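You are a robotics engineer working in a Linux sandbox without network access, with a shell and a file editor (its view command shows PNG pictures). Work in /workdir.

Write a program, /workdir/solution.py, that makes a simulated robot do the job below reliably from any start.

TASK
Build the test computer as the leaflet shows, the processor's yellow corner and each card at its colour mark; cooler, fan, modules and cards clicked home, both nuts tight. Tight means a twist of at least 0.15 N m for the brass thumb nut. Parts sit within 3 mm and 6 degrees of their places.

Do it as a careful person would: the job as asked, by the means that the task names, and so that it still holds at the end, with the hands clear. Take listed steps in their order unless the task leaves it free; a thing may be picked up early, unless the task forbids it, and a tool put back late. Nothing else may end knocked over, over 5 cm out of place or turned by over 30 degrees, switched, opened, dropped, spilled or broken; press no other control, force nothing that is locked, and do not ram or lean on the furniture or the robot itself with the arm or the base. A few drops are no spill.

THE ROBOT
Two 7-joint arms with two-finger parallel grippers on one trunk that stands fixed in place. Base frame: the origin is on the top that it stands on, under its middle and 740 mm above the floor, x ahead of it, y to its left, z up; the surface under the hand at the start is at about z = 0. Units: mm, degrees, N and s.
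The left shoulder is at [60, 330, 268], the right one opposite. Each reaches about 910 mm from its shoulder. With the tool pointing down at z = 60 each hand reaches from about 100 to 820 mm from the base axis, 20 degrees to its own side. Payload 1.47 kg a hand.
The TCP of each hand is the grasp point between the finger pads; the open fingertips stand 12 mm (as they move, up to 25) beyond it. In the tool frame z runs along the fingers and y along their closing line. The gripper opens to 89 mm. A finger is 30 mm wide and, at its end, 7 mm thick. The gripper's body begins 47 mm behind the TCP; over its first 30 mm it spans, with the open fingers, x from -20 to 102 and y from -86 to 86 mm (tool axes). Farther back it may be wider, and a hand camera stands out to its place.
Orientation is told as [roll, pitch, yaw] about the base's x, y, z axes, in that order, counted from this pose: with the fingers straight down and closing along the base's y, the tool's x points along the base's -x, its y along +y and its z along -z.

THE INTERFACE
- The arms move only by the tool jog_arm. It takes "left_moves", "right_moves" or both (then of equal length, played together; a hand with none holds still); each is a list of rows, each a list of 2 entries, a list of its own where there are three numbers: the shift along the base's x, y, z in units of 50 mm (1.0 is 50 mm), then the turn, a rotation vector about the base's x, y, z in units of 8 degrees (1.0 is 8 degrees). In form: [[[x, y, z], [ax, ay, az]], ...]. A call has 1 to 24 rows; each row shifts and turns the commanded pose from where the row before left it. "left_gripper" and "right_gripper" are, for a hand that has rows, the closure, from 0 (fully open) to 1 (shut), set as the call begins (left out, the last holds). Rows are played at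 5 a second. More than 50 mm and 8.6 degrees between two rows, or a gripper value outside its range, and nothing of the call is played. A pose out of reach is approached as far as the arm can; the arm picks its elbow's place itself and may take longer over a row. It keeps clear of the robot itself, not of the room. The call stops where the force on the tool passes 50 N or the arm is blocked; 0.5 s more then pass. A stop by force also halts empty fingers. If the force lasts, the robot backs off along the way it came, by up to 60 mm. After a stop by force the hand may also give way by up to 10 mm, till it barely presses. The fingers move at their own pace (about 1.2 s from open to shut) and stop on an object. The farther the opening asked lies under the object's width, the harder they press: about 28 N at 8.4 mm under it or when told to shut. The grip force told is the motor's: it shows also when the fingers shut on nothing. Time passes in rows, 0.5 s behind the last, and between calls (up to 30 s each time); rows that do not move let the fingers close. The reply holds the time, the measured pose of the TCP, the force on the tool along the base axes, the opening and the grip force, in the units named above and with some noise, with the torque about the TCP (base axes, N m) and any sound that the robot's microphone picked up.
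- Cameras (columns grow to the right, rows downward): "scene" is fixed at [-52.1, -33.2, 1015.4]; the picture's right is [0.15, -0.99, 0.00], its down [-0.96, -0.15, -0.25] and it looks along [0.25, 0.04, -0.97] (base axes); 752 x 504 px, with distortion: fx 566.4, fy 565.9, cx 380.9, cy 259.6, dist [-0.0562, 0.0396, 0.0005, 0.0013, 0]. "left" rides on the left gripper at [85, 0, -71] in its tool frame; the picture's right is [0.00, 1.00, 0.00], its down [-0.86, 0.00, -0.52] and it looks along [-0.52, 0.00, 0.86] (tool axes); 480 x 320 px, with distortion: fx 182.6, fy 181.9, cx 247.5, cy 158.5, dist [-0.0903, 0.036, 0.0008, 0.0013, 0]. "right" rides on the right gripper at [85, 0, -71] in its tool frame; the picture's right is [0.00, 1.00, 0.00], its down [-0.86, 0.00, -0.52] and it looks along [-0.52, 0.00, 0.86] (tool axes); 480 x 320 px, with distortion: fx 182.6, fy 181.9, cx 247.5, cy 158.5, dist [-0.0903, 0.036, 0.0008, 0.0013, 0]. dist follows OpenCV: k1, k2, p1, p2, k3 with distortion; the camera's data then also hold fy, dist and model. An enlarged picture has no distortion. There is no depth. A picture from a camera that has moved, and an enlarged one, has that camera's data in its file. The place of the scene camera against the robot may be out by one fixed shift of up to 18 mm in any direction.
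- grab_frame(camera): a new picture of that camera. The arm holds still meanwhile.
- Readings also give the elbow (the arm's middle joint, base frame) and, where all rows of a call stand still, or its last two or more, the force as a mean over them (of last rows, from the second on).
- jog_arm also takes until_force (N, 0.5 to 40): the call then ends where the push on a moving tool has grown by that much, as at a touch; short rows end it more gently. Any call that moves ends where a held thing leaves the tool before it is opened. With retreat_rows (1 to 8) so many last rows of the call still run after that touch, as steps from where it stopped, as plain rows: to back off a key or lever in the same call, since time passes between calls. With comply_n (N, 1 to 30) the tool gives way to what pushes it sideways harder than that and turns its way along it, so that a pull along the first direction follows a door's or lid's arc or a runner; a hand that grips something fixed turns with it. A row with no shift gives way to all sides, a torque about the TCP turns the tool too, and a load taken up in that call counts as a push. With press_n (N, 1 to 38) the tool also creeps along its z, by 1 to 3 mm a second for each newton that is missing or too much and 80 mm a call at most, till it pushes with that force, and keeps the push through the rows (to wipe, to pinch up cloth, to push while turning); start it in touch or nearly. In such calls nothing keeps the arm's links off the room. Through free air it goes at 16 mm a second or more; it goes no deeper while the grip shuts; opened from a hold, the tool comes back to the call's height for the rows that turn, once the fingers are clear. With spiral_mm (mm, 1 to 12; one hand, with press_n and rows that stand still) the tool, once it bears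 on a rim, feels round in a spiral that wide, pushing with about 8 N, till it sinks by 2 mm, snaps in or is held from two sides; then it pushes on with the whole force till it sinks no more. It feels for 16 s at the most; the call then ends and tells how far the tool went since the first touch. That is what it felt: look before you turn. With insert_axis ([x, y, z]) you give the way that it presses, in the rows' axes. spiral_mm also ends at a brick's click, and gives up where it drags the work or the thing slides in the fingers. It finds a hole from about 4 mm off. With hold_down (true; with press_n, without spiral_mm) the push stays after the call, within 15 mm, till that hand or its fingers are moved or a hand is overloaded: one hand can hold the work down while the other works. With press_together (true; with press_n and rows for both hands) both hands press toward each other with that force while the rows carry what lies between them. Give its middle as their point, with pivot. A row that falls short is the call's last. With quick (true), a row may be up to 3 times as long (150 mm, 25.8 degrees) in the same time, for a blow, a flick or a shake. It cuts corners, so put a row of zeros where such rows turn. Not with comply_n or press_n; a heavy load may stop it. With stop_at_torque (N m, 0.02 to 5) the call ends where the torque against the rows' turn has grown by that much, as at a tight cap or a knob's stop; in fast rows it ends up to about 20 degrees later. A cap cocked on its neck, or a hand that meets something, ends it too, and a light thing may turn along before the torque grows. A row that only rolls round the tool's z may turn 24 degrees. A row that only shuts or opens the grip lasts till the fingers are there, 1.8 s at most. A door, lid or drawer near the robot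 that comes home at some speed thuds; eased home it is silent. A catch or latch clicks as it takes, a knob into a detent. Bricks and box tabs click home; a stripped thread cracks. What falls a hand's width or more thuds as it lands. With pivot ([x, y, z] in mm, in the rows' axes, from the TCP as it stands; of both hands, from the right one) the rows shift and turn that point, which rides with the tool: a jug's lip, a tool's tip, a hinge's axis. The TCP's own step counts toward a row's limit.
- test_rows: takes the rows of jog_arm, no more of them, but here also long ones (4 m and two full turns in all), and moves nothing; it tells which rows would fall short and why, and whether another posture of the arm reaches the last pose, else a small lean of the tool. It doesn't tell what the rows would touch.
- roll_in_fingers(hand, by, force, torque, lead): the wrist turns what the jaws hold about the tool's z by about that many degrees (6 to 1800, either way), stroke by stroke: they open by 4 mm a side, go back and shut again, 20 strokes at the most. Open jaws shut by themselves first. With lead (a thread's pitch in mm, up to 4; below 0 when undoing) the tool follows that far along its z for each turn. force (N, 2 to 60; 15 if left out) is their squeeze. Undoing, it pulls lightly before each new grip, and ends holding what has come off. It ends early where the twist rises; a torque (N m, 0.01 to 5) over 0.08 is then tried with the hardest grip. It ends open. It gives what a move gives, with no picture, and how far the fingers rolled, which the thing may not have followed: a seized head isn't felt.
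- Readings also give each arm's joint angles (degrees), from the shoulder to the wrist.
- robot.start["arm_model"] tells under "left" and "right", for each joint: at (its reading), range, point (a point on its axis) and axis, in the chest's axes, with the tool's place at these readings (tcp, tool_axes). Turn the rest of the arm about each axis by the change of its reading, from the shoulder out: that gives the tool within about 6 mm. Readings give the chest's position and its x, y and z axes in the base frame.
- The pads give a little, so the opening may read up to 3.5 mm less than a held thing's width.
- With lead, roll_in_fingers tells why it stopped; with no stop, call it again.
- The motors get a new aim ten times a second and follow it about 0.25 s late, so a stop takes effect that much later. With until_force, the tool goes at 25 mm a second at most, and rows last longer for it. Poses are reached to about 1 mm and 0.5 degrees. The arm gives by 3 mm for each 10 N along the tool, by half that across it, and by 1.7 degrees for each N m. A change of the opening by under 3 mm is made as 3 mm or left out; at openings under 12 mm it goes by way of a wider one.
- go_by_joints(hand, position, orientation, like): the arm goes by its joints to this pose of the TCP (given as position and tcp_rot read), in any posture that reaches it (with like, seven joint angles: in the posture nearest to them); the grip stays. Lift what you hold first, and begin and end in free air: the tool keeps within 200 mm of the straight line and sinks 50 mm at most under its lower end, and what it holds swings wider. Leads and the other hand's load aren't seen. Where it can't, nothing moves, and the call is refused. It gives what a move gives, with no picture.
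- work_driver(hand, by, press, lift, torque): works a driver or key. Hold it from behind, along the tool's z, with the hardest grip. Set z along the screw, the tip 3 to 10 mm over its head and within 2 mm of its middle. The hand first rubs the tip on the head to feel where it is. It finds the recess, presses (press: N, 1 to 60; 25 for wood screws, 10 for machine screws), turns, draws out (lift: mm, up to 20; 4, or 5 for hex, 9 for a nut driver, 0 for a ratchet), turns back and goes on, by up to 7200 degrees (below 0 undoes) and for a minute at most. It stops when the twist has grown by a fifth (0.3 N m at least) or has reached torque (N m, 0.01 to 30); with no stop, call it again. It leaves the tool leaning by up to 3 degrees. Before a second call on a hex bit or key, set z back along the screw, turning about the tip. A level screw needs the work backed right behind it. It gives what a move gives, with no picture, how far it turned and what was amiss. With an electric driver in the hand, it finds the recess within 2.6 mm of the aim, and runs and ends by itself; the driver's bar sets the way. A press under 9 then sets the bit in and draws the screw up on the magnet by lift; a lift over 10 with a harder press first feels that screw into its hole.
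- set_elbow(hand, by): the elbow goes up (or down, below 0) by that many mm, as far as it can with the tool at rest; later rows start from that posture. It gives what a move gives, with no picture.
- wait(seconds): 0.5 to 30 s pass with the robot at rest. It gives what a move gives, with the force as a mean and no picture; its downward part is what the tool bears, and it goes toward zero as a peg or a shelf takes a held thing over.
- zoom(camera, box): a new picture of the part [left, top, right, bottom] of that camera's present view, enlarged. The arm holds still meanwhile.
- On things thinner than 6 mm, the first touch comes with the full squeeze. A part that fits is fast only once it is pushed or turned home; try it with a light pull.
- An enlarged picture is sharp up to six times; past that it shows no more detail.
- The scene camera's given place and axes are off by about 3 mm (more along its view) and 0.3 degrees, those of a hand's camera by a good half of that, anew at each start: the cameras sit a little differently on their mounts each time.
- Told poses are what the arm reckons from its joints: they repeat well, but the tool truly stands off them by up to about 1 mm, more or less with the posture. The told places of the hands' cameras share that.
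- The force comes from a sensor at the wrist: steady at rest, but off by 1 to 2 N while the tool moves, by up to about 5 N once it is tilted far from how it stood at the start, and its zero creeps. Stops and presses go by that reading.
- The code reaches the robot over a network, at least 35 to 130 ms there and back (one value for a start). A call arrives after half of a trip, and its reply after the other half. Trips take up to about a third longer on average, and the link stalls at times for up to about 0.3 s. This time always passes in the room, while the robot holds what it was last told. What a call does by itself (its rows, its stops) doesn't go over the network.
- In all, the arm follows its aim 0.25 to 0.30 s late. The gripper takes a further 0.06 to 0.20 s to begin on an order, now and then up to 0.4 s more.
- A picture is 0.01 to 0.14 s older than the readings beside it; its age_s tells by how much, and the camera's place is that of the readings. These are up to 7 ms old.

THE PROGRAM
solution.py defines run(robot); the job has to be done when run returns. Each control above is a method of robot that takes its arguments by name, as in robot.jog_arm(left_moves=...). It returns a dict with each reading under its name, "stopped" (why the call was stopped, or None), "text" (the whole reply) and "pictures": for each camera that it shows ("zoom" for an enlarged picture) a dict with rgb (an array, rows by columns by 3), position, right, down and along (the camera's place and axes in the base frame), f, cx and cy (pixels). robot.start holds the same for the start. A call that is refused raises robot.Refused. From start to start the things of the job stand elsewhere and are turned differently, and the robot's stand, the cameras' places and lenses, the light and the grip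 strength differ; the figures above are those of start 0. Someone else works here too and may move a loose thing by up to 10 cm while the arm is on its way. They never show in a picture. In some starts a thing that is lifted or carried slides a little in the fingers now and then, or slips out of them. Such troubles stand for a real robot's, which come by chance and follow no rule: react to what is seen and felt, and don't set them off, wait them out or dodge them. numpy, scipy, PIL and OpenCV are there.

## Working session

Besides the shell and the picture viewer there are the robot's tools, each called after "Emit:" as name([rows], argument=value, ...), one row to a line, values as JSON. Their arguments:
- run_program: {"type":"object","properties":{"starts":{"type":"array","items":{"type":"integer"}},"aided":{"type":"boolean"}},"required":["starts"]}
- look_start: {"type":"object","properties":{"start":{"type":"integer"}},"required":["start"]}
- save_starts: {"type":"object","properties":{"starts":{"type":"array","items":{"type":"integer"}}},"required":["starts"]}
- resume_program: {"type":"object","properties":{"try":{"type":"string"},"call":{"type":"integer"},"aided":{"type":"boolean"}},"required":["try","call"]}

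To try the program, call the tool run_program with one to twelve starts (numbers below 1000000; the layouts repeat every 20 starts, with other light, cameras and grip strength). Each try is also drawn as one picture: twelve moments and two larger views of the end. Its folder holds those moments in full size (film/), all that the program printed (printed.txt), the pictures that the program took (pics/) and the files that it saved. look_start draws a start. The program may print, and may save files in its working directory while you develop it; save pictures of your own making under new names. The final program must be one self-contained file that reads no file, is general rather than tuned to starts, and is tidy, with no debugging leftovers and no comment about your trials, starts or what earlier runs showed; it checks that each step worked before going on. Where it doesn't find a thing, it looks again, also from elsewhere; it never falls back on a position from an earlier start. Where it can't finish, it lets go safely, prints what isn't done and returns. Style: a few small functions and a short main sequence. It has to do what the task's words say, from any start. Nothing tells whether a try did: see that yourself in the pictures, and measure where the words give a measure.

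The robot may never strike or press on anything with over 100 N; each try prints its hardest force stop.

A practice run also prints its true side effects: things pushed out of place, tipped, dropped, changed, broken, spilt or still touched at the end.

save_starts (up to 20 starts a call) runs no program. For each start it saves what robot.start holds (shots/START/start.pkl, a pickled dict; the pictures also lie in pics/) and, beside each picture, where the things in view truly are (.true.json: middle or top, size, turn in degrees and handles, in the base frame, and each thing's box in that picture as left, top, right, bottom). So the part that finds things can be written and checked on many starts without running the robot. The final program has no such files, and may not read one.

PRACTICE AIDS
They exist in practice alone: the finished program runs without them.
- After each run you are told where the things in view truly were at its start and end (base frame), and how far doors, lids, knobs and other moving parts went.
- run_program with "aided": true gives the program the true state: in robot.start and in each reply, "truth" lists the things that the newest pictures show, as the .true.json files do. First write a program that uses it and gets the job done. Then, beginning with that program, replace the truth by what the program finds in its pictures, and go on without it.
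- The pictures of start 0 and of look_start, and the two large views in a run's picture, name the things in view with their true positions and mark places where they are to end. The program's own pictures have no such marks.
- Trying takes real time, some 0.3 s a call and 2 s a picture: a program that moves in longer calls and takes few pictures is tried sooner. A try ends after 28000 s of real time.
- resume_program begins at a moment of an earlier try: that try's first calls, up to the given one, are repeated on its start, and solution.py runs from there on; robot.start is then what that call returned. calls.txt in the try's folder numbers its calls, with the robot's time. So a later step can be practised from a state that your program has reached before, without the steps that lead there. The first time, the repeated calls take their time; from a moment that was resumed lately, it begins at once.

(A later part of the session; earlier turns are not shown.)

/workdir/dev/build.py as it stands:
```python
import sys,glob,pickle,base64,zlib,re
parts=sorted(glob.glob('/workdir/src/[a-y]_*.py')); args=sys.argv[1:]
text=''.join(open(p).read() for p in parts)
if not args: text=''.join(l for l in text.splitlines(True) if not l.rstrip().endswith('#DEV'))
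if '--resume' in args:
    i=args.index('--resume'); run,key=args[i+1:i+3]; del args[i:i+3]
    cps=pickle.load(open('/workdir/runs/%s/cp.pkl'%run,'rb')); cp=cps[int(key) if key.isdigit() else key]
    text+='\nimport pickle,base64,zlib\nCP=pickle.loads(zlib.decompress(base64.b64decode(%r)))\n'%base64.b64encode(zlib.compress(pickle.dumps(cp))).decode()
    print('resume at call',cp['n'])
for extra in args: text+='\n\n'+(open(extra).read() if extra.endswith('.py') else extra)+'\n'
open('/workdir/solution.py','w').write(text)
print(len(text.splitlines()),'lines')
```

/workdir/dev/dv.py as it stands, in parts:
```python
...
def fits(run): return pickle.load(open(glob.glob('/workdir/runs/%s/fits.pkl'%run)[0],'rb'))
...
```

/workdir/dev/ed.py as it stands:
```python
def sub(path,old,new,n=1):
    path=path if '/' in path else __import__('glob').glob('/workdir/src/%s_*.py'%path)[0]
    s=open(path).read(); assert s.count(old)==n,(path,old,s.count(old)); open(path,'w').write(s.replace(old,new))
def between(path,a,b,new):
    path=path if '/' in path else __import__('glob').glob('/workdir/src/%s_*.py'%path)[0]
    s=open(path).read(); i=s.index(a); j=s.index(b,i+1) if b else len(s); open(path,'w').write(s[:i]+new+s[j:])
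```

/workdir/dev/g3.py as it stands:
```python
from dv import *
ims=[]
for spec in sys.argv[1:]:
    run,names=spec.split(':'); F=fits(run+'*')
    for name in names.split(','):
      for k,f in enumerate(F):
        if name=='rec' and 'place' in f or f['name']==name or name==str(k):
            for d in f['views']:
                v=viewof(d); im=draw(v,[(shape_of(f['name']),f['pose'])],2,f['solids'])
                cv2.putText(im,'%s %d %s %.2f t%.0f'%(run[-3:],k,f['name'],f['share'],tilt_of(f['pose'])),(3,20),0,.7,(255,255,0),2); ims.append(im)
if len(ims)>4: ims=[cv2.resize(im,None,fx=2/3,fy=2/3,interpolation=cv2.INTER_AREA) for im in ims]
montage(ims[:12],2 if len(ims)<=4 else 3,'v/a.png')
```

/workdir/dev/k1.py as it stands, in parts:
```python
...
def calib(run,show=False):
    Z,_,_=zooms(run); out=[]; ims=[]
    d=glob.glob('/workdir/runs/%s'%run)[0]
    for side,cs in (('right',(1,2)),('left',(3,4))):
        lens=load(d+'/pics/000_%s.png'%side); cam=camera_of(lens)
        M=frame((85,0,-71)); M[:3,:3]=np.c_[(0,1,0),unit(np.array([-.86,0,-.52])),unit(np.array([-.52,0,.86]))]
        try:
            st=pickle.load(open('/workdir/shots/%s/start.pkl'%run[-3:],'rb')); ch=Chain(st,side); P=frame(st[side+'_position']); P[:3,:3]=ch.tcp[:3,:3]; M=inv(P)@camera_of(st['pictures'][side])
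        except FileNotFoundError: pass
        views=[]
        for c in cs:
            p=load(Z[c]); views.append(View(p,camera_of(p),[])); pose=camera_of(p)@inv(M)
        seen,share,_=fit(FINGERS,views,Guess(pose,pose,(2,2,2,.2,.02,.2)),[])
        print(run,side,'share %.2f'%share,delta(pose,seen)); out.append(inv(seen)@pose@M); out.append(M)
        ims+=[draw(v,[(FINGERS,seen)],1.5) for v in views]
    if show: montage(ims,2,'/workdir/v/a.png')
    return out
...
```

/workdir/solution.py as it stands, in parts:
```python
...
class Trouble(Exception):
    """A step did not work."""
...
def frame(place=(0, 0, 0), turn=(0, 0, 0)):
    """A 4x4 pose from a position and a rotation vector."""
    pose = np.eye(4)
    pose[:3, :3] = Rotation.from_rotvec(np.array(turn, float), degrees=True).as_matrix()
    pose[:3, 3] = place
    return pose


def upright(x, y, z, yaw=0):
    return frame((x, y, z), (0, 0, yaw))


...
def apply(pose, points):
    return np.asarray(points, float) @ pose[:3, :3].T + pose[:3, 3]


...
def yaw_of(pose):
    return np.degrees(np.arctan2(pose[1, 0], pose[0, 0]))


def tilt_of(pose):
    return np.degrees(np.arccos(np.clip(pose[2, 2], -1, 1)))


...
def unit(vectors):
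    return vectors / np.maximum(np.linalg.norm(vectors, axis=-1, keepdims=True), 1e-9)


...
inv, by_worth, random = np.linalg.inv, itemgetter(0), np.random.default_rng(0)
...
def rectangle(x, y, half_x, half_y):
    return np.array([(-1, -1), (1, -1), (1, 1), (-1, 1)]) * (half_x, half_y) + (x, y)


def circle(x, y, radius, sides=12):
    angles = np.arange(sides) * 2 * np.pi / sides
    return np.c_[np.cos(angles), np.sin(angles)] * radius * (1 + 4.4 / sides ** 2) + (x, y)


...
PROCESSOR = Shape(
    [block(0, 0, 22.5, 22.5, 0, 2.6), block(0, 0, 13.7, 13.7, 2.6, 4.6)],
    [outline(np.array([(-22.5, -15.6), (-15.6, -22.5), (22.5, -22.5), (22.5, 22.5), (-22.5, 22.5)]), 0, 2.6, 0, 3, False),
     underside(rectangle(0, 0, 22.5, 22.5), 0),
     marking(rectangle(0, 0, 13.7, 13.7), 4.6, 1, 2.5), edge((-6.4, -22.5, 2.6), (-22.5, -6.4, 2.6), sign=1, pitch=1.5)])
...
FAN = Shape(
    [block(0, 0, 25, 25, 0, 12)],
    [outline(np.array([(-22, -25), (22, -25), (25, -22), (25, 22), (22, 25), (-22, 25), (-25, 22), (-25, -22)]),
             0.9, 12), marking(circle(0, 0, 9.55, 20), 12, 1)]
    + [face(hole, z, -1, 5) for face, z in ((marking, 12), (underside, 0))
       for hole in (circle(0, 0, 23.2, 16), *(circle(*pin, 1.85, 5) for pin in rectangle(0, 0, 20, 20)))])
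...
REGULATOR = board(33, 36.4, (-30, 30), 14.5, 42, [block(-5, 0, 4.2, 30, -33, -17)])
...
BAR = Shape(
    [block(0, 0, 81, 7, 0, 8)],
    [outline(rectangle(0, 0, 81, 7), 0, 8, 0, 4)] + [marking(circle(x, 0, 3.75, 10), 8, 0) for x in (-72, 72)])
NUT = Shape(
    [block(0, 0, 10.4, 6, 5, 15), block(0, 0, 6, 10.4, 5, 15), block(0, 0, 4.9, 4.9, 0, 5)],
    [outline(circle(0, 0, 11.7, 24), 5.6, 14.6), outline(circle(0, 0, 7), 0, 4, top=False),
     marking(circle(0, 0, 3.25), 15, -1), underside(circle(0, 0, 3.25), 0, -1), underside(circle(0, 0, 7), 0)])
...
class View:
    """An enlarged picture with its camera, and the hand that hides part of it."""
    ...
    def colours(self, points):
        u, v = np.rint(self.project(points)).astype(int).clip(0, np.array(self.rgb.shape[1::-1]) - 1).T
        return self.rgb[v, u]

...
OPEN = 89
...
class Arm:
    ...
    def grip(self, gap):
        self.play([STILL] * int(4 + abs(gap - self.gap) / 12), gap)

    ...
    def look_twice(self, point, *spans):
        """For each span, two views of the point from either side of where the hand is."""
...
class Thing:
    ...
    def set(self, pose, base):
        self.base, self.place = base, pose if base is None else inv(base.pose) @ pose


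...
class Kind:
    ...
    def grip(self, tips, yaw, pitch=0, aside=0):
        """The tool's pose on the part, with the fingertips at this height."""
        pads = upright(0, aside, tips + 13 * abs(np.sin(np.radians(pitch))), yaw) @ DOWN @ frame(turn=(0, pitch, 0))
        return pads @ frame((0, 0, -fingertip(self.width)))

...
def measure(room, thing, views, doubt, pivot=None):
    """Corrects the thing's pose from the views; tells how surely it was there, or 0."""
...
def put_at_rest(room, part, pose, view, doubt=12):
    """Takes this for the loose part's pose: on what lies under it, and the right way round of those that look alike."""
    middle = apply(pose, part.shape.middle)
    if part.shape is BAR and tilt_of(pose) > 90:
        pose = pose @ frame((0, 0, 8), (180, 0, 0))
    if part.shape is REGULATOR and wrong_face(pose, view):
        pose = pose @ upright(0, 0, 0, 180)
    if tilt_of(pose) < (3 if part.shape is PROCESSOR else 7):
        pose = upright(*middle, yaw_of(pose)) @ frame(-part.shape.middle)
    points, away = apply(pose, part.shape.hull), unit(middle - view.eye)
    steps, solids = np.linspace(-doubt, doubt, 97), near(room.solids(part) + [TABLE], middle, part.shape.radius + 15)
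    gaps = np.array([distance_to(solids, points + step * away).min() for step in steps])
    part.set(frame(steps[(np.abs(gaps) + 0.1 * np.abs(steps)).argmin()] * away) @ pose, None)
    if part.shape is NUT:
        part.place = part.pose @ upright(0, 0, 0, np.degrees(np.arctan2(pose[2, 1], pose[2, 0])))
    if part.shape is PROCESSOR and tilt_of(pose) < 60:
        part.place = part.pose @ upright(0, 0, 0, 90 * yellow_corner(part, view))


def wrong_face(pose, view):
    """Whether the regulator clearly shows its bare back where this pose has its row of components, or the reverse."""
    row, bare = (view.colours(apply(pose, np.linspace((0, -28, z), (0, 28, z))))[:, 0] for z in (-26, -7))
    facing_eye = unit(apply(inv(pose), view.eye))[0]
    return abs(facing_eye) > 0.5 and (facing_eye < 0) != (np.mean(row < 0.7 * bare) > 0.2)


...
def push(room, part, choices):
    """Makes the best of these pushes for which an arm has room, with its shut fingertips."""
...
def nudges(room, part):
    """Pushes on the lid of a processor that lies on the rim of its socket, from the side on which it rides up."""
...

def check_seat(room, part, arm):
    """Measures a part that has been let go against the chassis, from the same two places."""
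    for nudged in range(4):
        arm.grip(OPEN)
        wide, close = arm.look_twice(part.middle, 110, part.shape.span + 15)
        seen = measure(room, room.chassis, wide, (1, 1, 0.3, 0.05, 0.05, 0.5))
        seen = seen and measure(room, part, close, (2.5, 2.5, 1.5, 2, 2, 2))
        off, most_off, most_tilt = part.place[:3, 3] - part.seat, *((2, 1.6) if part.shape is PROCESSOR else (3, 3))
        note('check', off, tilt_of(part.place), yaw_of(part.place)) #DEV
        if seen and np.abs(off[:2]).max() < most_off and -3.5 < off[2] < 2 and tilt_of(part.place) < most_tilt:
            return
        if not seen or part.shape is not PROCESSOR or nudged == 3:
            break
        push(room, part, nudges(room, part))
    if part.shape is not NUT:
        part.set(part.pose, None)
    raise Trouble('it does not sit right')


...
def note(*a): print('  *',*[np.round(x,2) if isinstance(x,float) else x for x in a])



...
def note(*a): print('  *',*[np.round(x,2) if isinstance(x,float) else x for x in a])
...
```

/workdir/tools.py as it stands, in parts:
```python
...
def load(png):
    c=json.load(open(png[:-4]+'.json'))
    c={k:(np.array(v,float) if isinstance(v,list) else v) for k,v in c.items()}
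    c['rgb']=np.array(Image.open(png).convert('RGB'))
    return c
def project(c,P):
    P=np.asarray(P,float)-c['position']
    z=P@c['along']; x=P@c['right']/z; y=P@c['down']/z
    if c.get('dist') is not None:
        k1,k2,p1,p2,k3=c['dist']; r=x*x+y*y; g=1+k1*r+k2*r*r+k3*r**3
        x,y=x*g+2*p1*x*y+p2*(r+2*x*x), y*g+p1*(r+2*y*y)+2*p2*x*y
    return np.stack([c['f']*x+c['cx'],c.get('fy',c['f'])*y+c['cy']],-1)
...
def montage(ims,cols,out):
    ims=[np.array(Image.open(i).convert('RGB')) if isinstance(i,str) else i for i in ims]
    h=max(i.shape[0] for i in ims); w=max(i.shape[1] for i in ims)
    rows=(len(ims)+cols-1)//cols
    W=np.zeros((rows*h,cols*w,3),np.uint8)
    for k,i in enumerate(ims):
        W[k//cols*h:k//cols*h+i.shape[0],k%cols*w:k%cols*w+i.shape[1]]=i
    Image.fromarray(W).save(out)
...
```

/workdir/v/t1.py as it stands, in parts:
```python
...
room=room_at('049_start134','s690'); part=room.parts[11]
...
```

```bash
cd /workdir && export PYTHONPATH=$PYTHONPATH:dev && cat > /tmp/e1.py <<'EOF'
from ed import *
sub('g','''    middle = apply(pose, part.shape.middle)
    if part.shape is BAR and tilt_of(pose) > 90:
        pose = pose @ frame((0, 0, 8), (180, 0, 0))
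    if part.shape is REGULATOR and wrong_face(pose, view):
        pose = pose @ upright(0, 0, 0, 180)
''','''    middle = apply(pose, part.shape.middle)
    if part.shape is BAR and tilt_of(pose) > 90 or part.shape is FAN and wrong_label(pose, view):
        pose = pose @ frame(2 * part.shape.middle, (180, 0, 0))
    if part.shape is REGULATOR and wrong_face(pose, view):
        pose = pose @ upright(0, 0, 0, 180)
''')
sub('g','''def wrong_face(pose, view):''','''def wrong_label(pose, view):
    """Whether the fan clearly shows its bare underside where this pose has its bright label, or the reverse."""
    facing_eye = unit(apply(inv(pose), view.eye) - FAN.middle)[2]
    hub, rim = (np.median(view.colours(apply(pose, np.c_[ring, np.full(len(ring), 12 * (facing_eye > 0))])))
                for ring in (circle(0, 0, 4), np.r_[rectangle(0, 0, 22, 15), rectangle(0, 0, 15, 22)]))
    return abs(facing_eye) > 0.3 and (facing_eye > 0) != (hub > 1.5 * rim)


def wrong_face(pose, view):''')
between('i','''def check_seat(room, part, arm):''',None,'''def sits_right(part):
    off, tilt = part.place[:3, 3] - part.seat, tilt_of(part.place)
    aside = np.abs(off[:2]).max()
    note('check', off, tilt, yaw_of(part.place)) #DEV
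    if part.shape is PROCESSOR:    # on the rim of its socket it lies both aside and high
        return aside + max(off[2], 0) < 1.5 and tilt < 1.6
    return aside < 3 and -3.5 < off[2] < 2 and tilt < 3


def check_seat(room, part, arm):
    """Measures a part that has been let go against the chassis, from the same two places."""
    for nudged in range(4):
        arm.grip(OPEN)
        wide, close = arm.look_twice(part.middle, 110, part.shape.span + 15)
        seen = measure(room, room.chassis, wide, (1, 1, 0.3, 0.05, 0.05, 0.5))
        seen = seen and measure(room, part, close, (2.5, 2.5, 1.5, 2, 2, 2))
        if seen and sits_right(part):
            return
        if not seen or part.shape is not PROCESSOR or nudged == 3:
            break
        push(room, part, nudges(room, part))
    if part.shape is not NUT:
        part.set(part.pose, None)
    raise Trouble('it does not sit right')
''')
EOF
python3 /tmp/e1.py && python3 dev/build.py && cat dev/fl.py | head -40 && cat > dev/lab.py <<'EOF'
import sys,glob,pickle,numpy as np,cv2
sys.path[:0]=['/workdir']
from solution import *
from tools import montage
out=[]
for f in sorted(glob.glob('/workdir/runs/0[456]*/fits.pkl')):
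    try: F=pickle.load(open(f,'rb'))
    except Exception: continue
    for i,r in enumerate(F):
        if r['name']=='FAN' and 'place' in r and r['share']>0.2:
            d=r['views'][0]; v=View(d,d['camera'],d['hand'],d.get('grey',128)); pose=r['pose']
            fe=unit(apply(inv(pose), v.eye) - FAN.middle)[2]
            hub, rim = (np.median(v.colours(apply(pose, np.c_[ring, np.full(len(ring), 12 * (fe > 0))]))) for ring in (circle(0, 0, 4), np.r_[rectangle(0, 0, 22, 15), rectangle(0, 0, 15, 22)]))
            c=v.project(apply(pose,FAN.middle)).astype(int); im=cv2.getRectSubPix(d['rgb'],(130,130),(float(c[0]),float(c[1]))).copy()
            cv2.putText(im,'%.1f %.2f'%(fe,hub/max(rim,1)),(2,12),0,.45,(255,255,0),1); cv2.putText(im,'%.2f x%d'%(r['share'],len(r['views'])),(2,125),0,.45,(255,255,0),1)
            out.append((hub/max(rim,1),im))
out.sort(key=lambda x:x[0]); print(len(out),np.round([o[0] for o in out],2))
montage([o[1] for o in out][:80],10,'/workdir/v/a.png')
EOF
python3 dev/lab.py
```

```text
2017 lines
import glob,pickle,numpy as np,sys
B=[]
for f in sorted(glob.glob('runs/0[45]*/fits.pkl')):
    try: F=pickle.load(open(f,'rb'))
    except Exception: continue
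    seen=[]
    for i,d in enumerate(F):
        if d['name']=='FAN' and 'place' in d and d.get('truth'):
            t=[x for x in d['truth'] if 'fan' in x['name']]
            if t:
                t=t[0]; e=np.linalg.norm(np.array(t['centre'][:2])-d['place'][:2]); key=(tuple(t['centre']),len(d['views']),tuple((d['views'][0]['camera'][:3,3]/30).round()),e<45)
                if seen.count(key)>=(1 if e<45 else 3): continue
                seen.append(key); d['t']=t; d['tag']='%s:%d'%(f.split('/')[1][9:],i); d['pos']=e<45; B.append(d)
                print(d['tag'],len(d['views']),'%.2f'%d['share'],t['centre'],t['tilt'],'e %.0f'%e)
pickle.dump(B,open('dev/fb.pkl','wb'))
86 [0.34 0.5  0.71 0.74 0.77 0.77 0.77 0.81 0.81 0.82 0.82 0.84 0.85 0.87
 0.87 0.87 0.89 0.89 0.91 0.92 0.94 0.94 0.96 0.97 1.   1.01 1.01 1.03
 1.05 1.08 1.11 1.11 1.16 1.47 2.11 2.3  2.33 2.53 2.6  2.64 2.68 2.68
 2.68 2.77 2.8  2.85 2.88 2.89 2.91 2.91 2.97 2.97 2.98 3.01 3.01 3.01
 3.06 3.07 3.33 3.37 3.52 3.67 3.85 4.24 4.27 4.46 4.49 4.51 4.53 4.53
 4.58 4.62 4.65 4.67 4.7  4.71 4.84 4.9  5.12 5.44 5.6  5.64 6.08 6.13
 6.18 6.19]
```

View /workdir/v/a.png

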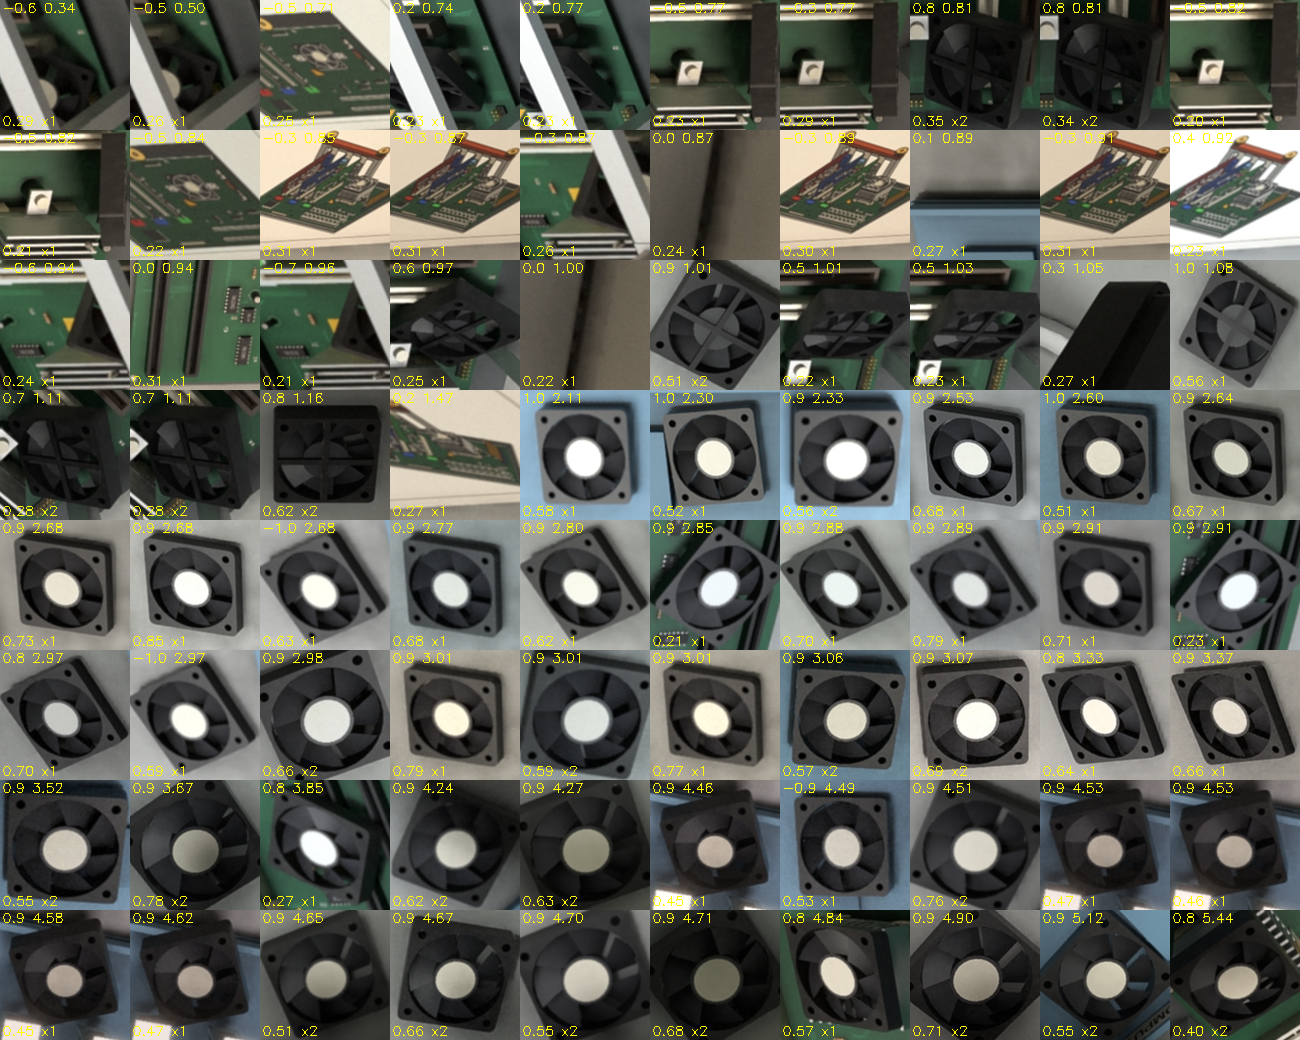

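```bash
cd /workdir && cat dev/x7.py && grep -n "^PLANS\|^PATIENCE" runs/062_start267/solution.py && python3 dev/build.py dev/log.py dev/x7.py PATIENCE=6 "PLANS={7:{0:'x',1:'x',2:'t0.9'},8:{0:'t0.97',1:'x'}}"
```

```text
LAYOUTS={0: (233.0, 53.0), 1: (226.0, 115.0), 2: (333.0, 66.0), 3: (267.0, 17.0), 4: (232.0, 54.0), 5: (292.0, 73.0), 6: (206.0, 74.0), 7: (199.0, 128.0), 8: (194.0, 29.0), 9: (241.0, -71.0), 10: (301.0, 25.0), 11: (343.0, 6.0), 12: (196.0, 111.0), 13: (245.0, 77.0), 14: (330.0, 65.0), 15: (306.0, 13.0), 16: (331.0, 23.0), 17: (227.0, 46.0), 18: (264.0, 16.0), 19: (303.0, 21.0)}
def note(*a): print('  *',*[np.round(x,2) if isinstance(x,float) else x for x in a])
_install,_survey,_overlook,_rise,_travel=install,survey,overlook,Arm.rise,Arm.travel
def survey(room):
    _survey(room); k='s%d'%_G['n']; checkpoint(room,k); note('surveyed',k,[p.name for p in room.parts if not p.found])
def overlook(room):
    w=_overlook(room); _G['cp']['wide%d'%_G['n']]={a.side:_keep(v) for a,v in w.items()}; return w
def install(room,part):
    k=room.parts.index(part)
    if _G.get('k')!=k:
        _G['k']=k; print('==',k,part.name,'call',_G['n']); checkpoint(room,k if k not in _G['cp'] else 'p%d'%_G['n'])
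    _install(room,part)
def _drop(arm,how):
    part=arm.load(); k=part and arm.room.parts.index(part); D=globals().get('DROP',{})
    if D.get(k,'')[:1]==how and part.ready:
        spec=D.pop(k); note('DROP',spec); return float(spec[1:] or 0)
def _let(arm):
    arm.grip(arm.gap+14); arm.call('wait',seconds=1); arm.grip(0); raise Trouble('dropped on purpose')
def rise(arm):
    h=_drop(arm,'l')
    if h: arm.jog(raised(arm.aim,h),10); arm.jog(frame((3,3,0))@arm.aim); _let(arm)
    _rise(arm)
def travel(arm,posture,goal):
    f=_drop(arm,'t') if arm.load() and (not arm.load().kind.is_board or abs(arm.aim[2,3]-290)<1) else None
    if f:
        p=arm.joints+(posture-arm.joints)*f; pose=arm.chain.tools(p[None])[0]; _travel(arm,p,pose); _let(arm)
    _travel(arm,posture,goal)
Arm.rise,Arm.travel=rise,travel
def run(robot):
    global DROP
    if 'PLANS' in globals():
        c=[t['centre'] for t in robot.start['truth'] if 'chassis' in t['name']]
        DROP=PLANS.get(min(LAYOUTS,key=lambda l:np.linalg.norm(np.subtract(LAYOUTS[l],c[0][:2]))),{}) if c else {}
    robot=Log(robot); t0=_tm.time(); left=[]
    try:
        room,resumed=make_room(robot); print('== - start call',_G['n'])
        todo=[p for k,p in enumerate(room.parts) if not p.done and k not in globals().get('SKIP',()) and k<=globals().get('LAST',99)]
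        if 'PLANS' in globals():
            todo=[p for k,p in enumerate(room.parts) if k in DROP]
            for name in KINDS:
                if not persist(room,[p for p in todo if p.name==name]):
                    finish(room)
                    if name=='cooler': break
        else: all(persist(room,[p for p in todo if p.name==name]) for name in KINDS)
        left=[room.parts.index(p) for p in todo if not p.done]; finish(room)
    except Exception: _tb.print_exc(); left.append('crash')
    _save(); print('RESULT',left or 'built','real %.0f cpu %.0f'%(_tm.time()-t0,_tm.process_time()),*['%s %d/%.0f'%(k[:3],*v) for k,v in _G['time'].items()],' '*1700+'.')
1946:PATIENCE = 20    # troubles with one kind of part
2134:PATIENCE=5
2137:PLANS={0:{0:'t0.99',9:'x',10:'x',11:'t0.5'},3:{0:'t0.3'},5:{0:'t0.95'},6:{0:'t0.15',9:'x',10:'l50',11:'x'},13:{0:'t0.99',9:'t0.6',10:'x',11:'x'},8:{0:'t0.97'},7:{0:'x',1:'x',2:'t0.9'},11:{0:'x',1:'x',2:'t0.97'}}
2152 lines
```

Emit:
run_program(starts=[267,268], aided=true)

```text
start 267: the program ran to its end; ended at 1092 s after 352 calls; force stops 0; side effects: none; picture: runs/063_start267/film.png
truly, at the start (base frame, mm): test computer chassis middle [199.0, 128.0, 59.0], turned -179.0 degrees; processor middle [281.0, -102.0, 22.0], turned -87.0 degrees; clamp bar middle [244.0, 320.0, 23.0], turned -4.0 degrees; processor cooler middle [354.0, -113.0, 35.0], turned -87.0 degrees; cooler fan middle [285.0, -174.0, 20.0], turned -87.0 degrees; regulator module middle [356.0, -223.0, 33.0], turned -87.0 degrees; memory module middle [227.0, -129.0, 28.0], turned -87.0 degrees; memory module middle [195.0, -131.0, 28.0], turned -87.0 degrees; video card middle [255.0, 457.0, 52.0], turned -94.0 degrees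; sound card middle [251.0, 412.0, 52.0], turned -94.0 degrees; modem card middle [248.0, 367.0, 52.0], turned -94.0 degrees; brass thumb nut middle [210.0, -237.0, 18.0], turned 93.0 degrees; brass thumb nut middle [274.0, -247.0, 18.0], turned 36.0 degrees; computer leaflet middle [566.0, 136.0, 133.0], turned -87.0 degrees; chip holder middle [294.0, -161.0, 14.0], turned -87.0 degrees; card holder middle [252.0, 390.0, 14.0], turned -94.0 degrees
truly, at the end (base frame, mm): test computer chassis middle [199.0, 128.0, 59.0], turned -179.0 degrees; processor middle [144.0, 102.0, 26.0], turned -179.0 degrees; clamp bar middle [244.0, 320.0, 23.0], turned -4.0 degrees; processor cooler middle [144.0, 102.0, 42.0], turned -179.0 degrees; cooler fan middle [167.0, 59.0, 40.0], turned -176.0 degrees; regulator module middle [356.0, -223.0, 33.0], turned -87.0 degrees; memory module middle [227.0, -129.0, 28.0], turned -87.0 degrees; memory module middle [195.0, -131.0, 28.0], turned -87.0 degrees; video card middle [255.0, 457.0, 52.0], turned -94.0 degrees; sound card middle [251.0, 412.0, 52.0], turned -94.0 degrees; modem card middle [248.0, 367.0, 52.0], turned -94.0 degrees; brass thumb nut middle [210.0, -237.0, 18.0], turned 93.0 degrees; brass thumb nut middle [274.0, -247.0, 18.0], turned 36.0 degrees
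 is not where it was
  #345 1083s jog l {'gripper': 0.21} p[260.6, 118.7, 177.8] r[-2.1, -33.2, 93.9] F[-0.4, 0.0, 0.4] g70.0/0  
  #346 1084s go_ r  p[344.8, -349.7, 500.0] r[0.0, 0.2, -179.8] F[-1.0, 0.2, 0.0] g88.8/0 [15, -28, -11, 96, -6, 111, 3] 
  #347 1086s go_ l  p[344.5, 351.2, 500.8] r[0.5, 0.1, 179.9] F[-0.4, -0.1, 0.5] g70.0/0 [55, -36, -31, 94, -19, 116, 21] 
  #350 1090s jog l {'gripper': 0.1} p[345.1, 350.0, 499.9] r[0.1, 0.2, 179.8] F[-0.1, -0.3, 0.5] g79.9/0  
  #351 1091s go_ r  p[344.8, -349.7, 499.9] r[0.0, 0.2, -179.8] F[-1.0, 0.3, 0.1] g88.8/0 [15, -28, -11, 96, -6, 111, 3] 
  #352 1092s go_ l  p[345.1, 350.0, 499.9] r[0.1, 0.2, 179.8] F[-0.2, -0.4, 0.2] g79.9/0 [55, -35, -30, 95, -19, 115, 21] 
RESULT [2] real 1189 cpu 817 zoo 187/169 go_ 64/88 jog 86/76 wai 15/27                                                                                                                                                                                                                                                                                                                                                                                                                                                                                                                                                                                                                                                                                                                                                                                                                                                                                                                                                                                                                                                                                                                                                                                                                                                                                                                                                                                                                                                                                                                                                                                                                                                                   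                                                                                                  .

start 268: the program ran to its end; ended at 231 s after 157 calls; force stops 0; side effects: none; picture: runs/063_start268/film.png
truly, at the start (base frame, mm): test computer chassis middle [194.0, 29.0, 59.0], turned -87.0 degrees; processor middle [232.0, -196.0, 22.0], turned -90.0 degrees; clamp bar middle [222.0, 221.0, 23.0], turned -2.0 degrees; processor cooler middle [304.0, -211.0, 35.0], turned -90.0 degrees; cooler fan middle [233.0, -268.0, 20.0], turned -90.0 degrees; regulator module middle [301.0, -321.0, 33.0], turned -90.0 degrees; memory module middle [177.0, -221.0, 28.0], turned -90.0 degrees; memory module middle [145.0, -222.0, 28.0], turned -90.0 degrees; video card middle [228.0, 358.0, 52.0], turned -92.0 degrees; sound card middle [226.0, 313.0, 52.0], turned -92.0 degrees; modem card middle [224.0, 268.0, 52.0], turned -92.0 degrees; brass thumb nut middle [320.0, -359.0, 11.0], turned 11.0 degrees; brass thumb nut middle [233.0, -336.0, 18.0], turned 127.0 degrees; computer leaflet middle [518.0, 34.0, 133.0], turned -89.0 degrees; chip holder middle [243.0, -256.0, 14.0], turned -90.0 degrees; card holder middle [228.0, 291.0, 14.0], turned -92.0 degrees
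truly, at the end (base frame, mm): test computer chassis middle [194.0, 29.0, 59.0], turned -87.0 degrees; processor middle [221.0, -26.0, 26.0], turned -87.0 degrees; clamp bar middle [222.0, 221.0, 23.0], turned -2.0 degrees; processor cooler middle [221.0, -26.0, 42.0], turned -87.0 degrees; cooler fan middle [233.0, -268.0, 20.0], turned -90.0 degrees; regulator module middle [301.0, -320.0, 33.0], turned -90.0 degrees; memory module middle [177.0, -221.0, 28.0], turned -90.0 degrees; memory module middle [145.0, -222.0, 28.0], turned -90.0 degrees; video card middle [228.0, 358.0, 52.0], turned -92.0 degrees; sound card middle [226.0, 313.0, 52.0], turned -92.0 degrees; modem card middle [224.0, 268.0, 52.0], turned -92.0 degrees; brass thumb nut middle [320.0, -359.0, 11.0], turned 11.0 degrees; brass thumb nut middle [233.0, -336.0, 18.0], turned 127.0 degrees
: 0.33} p[220.8, -24.4, 52.7] r[0.3, 0.2, -87.3] F[-0.1, 0.1, -0.2] g59.7/0  
  #150 221s jog r  p[220.4, -23.6, 72.7] r[0.4, 0.2, -87.3] F[-0.3, 0.2, -0.1] g59.7/0  
  #151 223s jog r  p[219.6, -24.1, 168.3] r[0.4, 0.2, -87.3] F[-0.5, 0.1, -0.3] g59.7/0  
  #153 226s jog r {'gripper': 0.22} p[219.6, -24.1, 168.2] r[0.4, 0.2, -87.3] F[-0.6, 0.0, -0.2] g69.7/0  
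  #155 228s go_ r  p[325.4, -106.5, 363.6] r[-0.7, 3.3, -126.0] F[-0.6, 0.1, -0.3] g69.7/0 [14, -30, 19, 121, 11, 84, -25] 
  #156 230s go_ r  p[345.0, -350.4, 500.2] r[-0.3, 0.1, 179.9] F[-0.3, -0.2, 0.0] g69.7/0 [14, -27, -11, 96, -5, 111, 3] 
  #157 231s go_ l  p[345.0, 349.7, 499.7] r[0.0, 0.0, 179.8] F[0.0, 0.2, -0.2] g88.8/0 [55, -35, -30, 95, -19, 115, 21] 
RESULT built real 167 cpu 56 zoo 66/28 go_ 25/18 jog 61/60 wai 5/2                                                                                                                                                                                                                                                                                                                                                                                                                                                                                                                                                                                                                                                                                                                                                                                                                                                                                                                                                                                                                                                                                                                                                                                                                                                                                                                                                                                                                                                                                                                                                                                                                                                                                                                                                                     .
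```

```bash
cd /workdir && export PYTHONPATH=$PYTHONPATH:dev && grep -v "^  #\|^  fit#" runs/063_start268/printed.txt | cut -c1-120 | tail -n +5; grep -v "^  #\|^  fit#" runs/063_start267/printed.txt | cut -c1-120 | tail -n +17 | awk '!/rec#.*x1/ || $3>0.15' ; grep "heard" runs/063_start267/printed.txt | cut -c1-150
```

```text
== 0 processor call 27
  * pick right tilt 0.0 tool tilt 10.0 mid [-0.44  0.   21.01]
  * seat 15.0 0.0
  * DROP t0.97
processor: dropped on purpose
  rec#61 PROCESSOR 0.60 x1 [225. -30.  34.] tilt 5
  * surveyed s68 []
  rec#62 PROCESSOR 0.60 x2 [221. -26.  28.] tilt 4
  * pick right tilt 4.08 tool tilt 8.04 mid [-0.75  0.   28.49]
  * edge [ 0.24 -0.35  2.15] [-0.6  0.1  2.8]
  * seat 1.0 0.0
  * touch -0.54
  * check [ 0.27  0.34 -0.43] 0.09 -0.09
== 1 cooler call 115
  * pick right tilt 0.01 tool tilt 0.01 mid [-0.    0.   11.51]
  * seat 29.78 0.0
  * touch 1.57
  * press 1 [-0.27 -0.03  0.23]
RESULT built real 167 cpu 56 zoo 66/28 go_ 25/18 jog 61/60 wai 5/2                                                      
  * pick right tilt 0.0 tool tilt 0.0 mid [-0.    0.   18.32]
  * seat 35.0 0.0
  * DROP t0.9
fan: dropped on purpose
  * surveyed s156 []
  rec#89 FAN 0.07 x2 [216.  42.  45.] tilt 81
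  rec#90 FAN 0.06 x2 [250. 106.  51.] tilt 70
fan: it is not where it was
  * surveyed s191 ['fan']
  rec#115 FAN 0.06 x2 [209.  41.  35.] tilt 24
  rec#116 FAN 0.07 x2 [231. 104.  44.] tilt 68
fan: it is not where it was
  * surveyed s237 ['fan']
  rec#141 FAN 0.04 x2 [284.  45.  45.] tilt 55
  rec#142 FAN 0.10 x2 [235. 131.  24.] tilt 2
  * pick left tilt 177.61 tool tilt 35.35 mid [-20.91  -0.    18.49]
fan: it is not where it was
  * surveyed s290 []
  rec#165 FAN 0.09 x2 [252. 130.  50.] tilt 32
  rec#166 FAN 0.10 x2 [292. 199.  36.] tilt 3
fan: it is not where it was
  * surveyed s324 ['fan']
  rec#187 FAN 0.10 x2 [264. 100.  41.] tilt 20
  rec#188 FAN 0.09 x2 [241. 144.  46.] tilt 24
  * pick left tilt 160.24 tool tilt 33.18 mid [25.12 -0.    7.82]
fan: it is not where it was
RESULT [2] real 1189 cpu 817 zoo 187/169 go_ 64/88 jog 86/76 wai 15/27                                                  
  #103 168s jog r  p[145.0, 101.6, 54.0] r[-0.3, -0.1, -178.7] F[-2.5, -3.3, 25.5] g51.9/27  heard: snap
```

```bash
cd /workdir && export PYTHONPATH=$PYTHONPATH:dev && grep "rec#" runs/063_start267/printed.txt | head -14 | tail -12; python3 dev/g3.py 063_start267:79,80,81,82,83,89
```

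```text
  rec#81 FAN 0.08 x1 [184. 110.  37.] tilt 27
  rec#82 FAN 0.06 x1 [ 295. -184.   17.] tilt 2
  rec#83 FAN 0.11 x1 [218.  38.  51.] tilt 98
  rec#84 FAN 0.09 x1 [193.  89.  52.] tilt 44
  rec#85 FAN 0.10 x1 [160. 135.  62.] tilt 94
  rec#86 FAN 0.04 x1 [ 486. -548.   27.] tilt 25
  rec#87 FAN 0.07 x1 [ 280. -148.   40.] tilt 119
  rec#88 FAN 0.08 x1 [  58. -516.   40.] tilt 65
  rec#89 FAN 0.07 x2 [216.  42.  45.] tilt 81
  rec#90 FAN 0.06 x2 [250. 106.  51.] tilt 70
  rec#103 FAN 0.08 x1 [241.  82.  32.] tilt 30
  rec#104 FAN 0.07 x1 [ 294. -172.   43.] tilt 83
```

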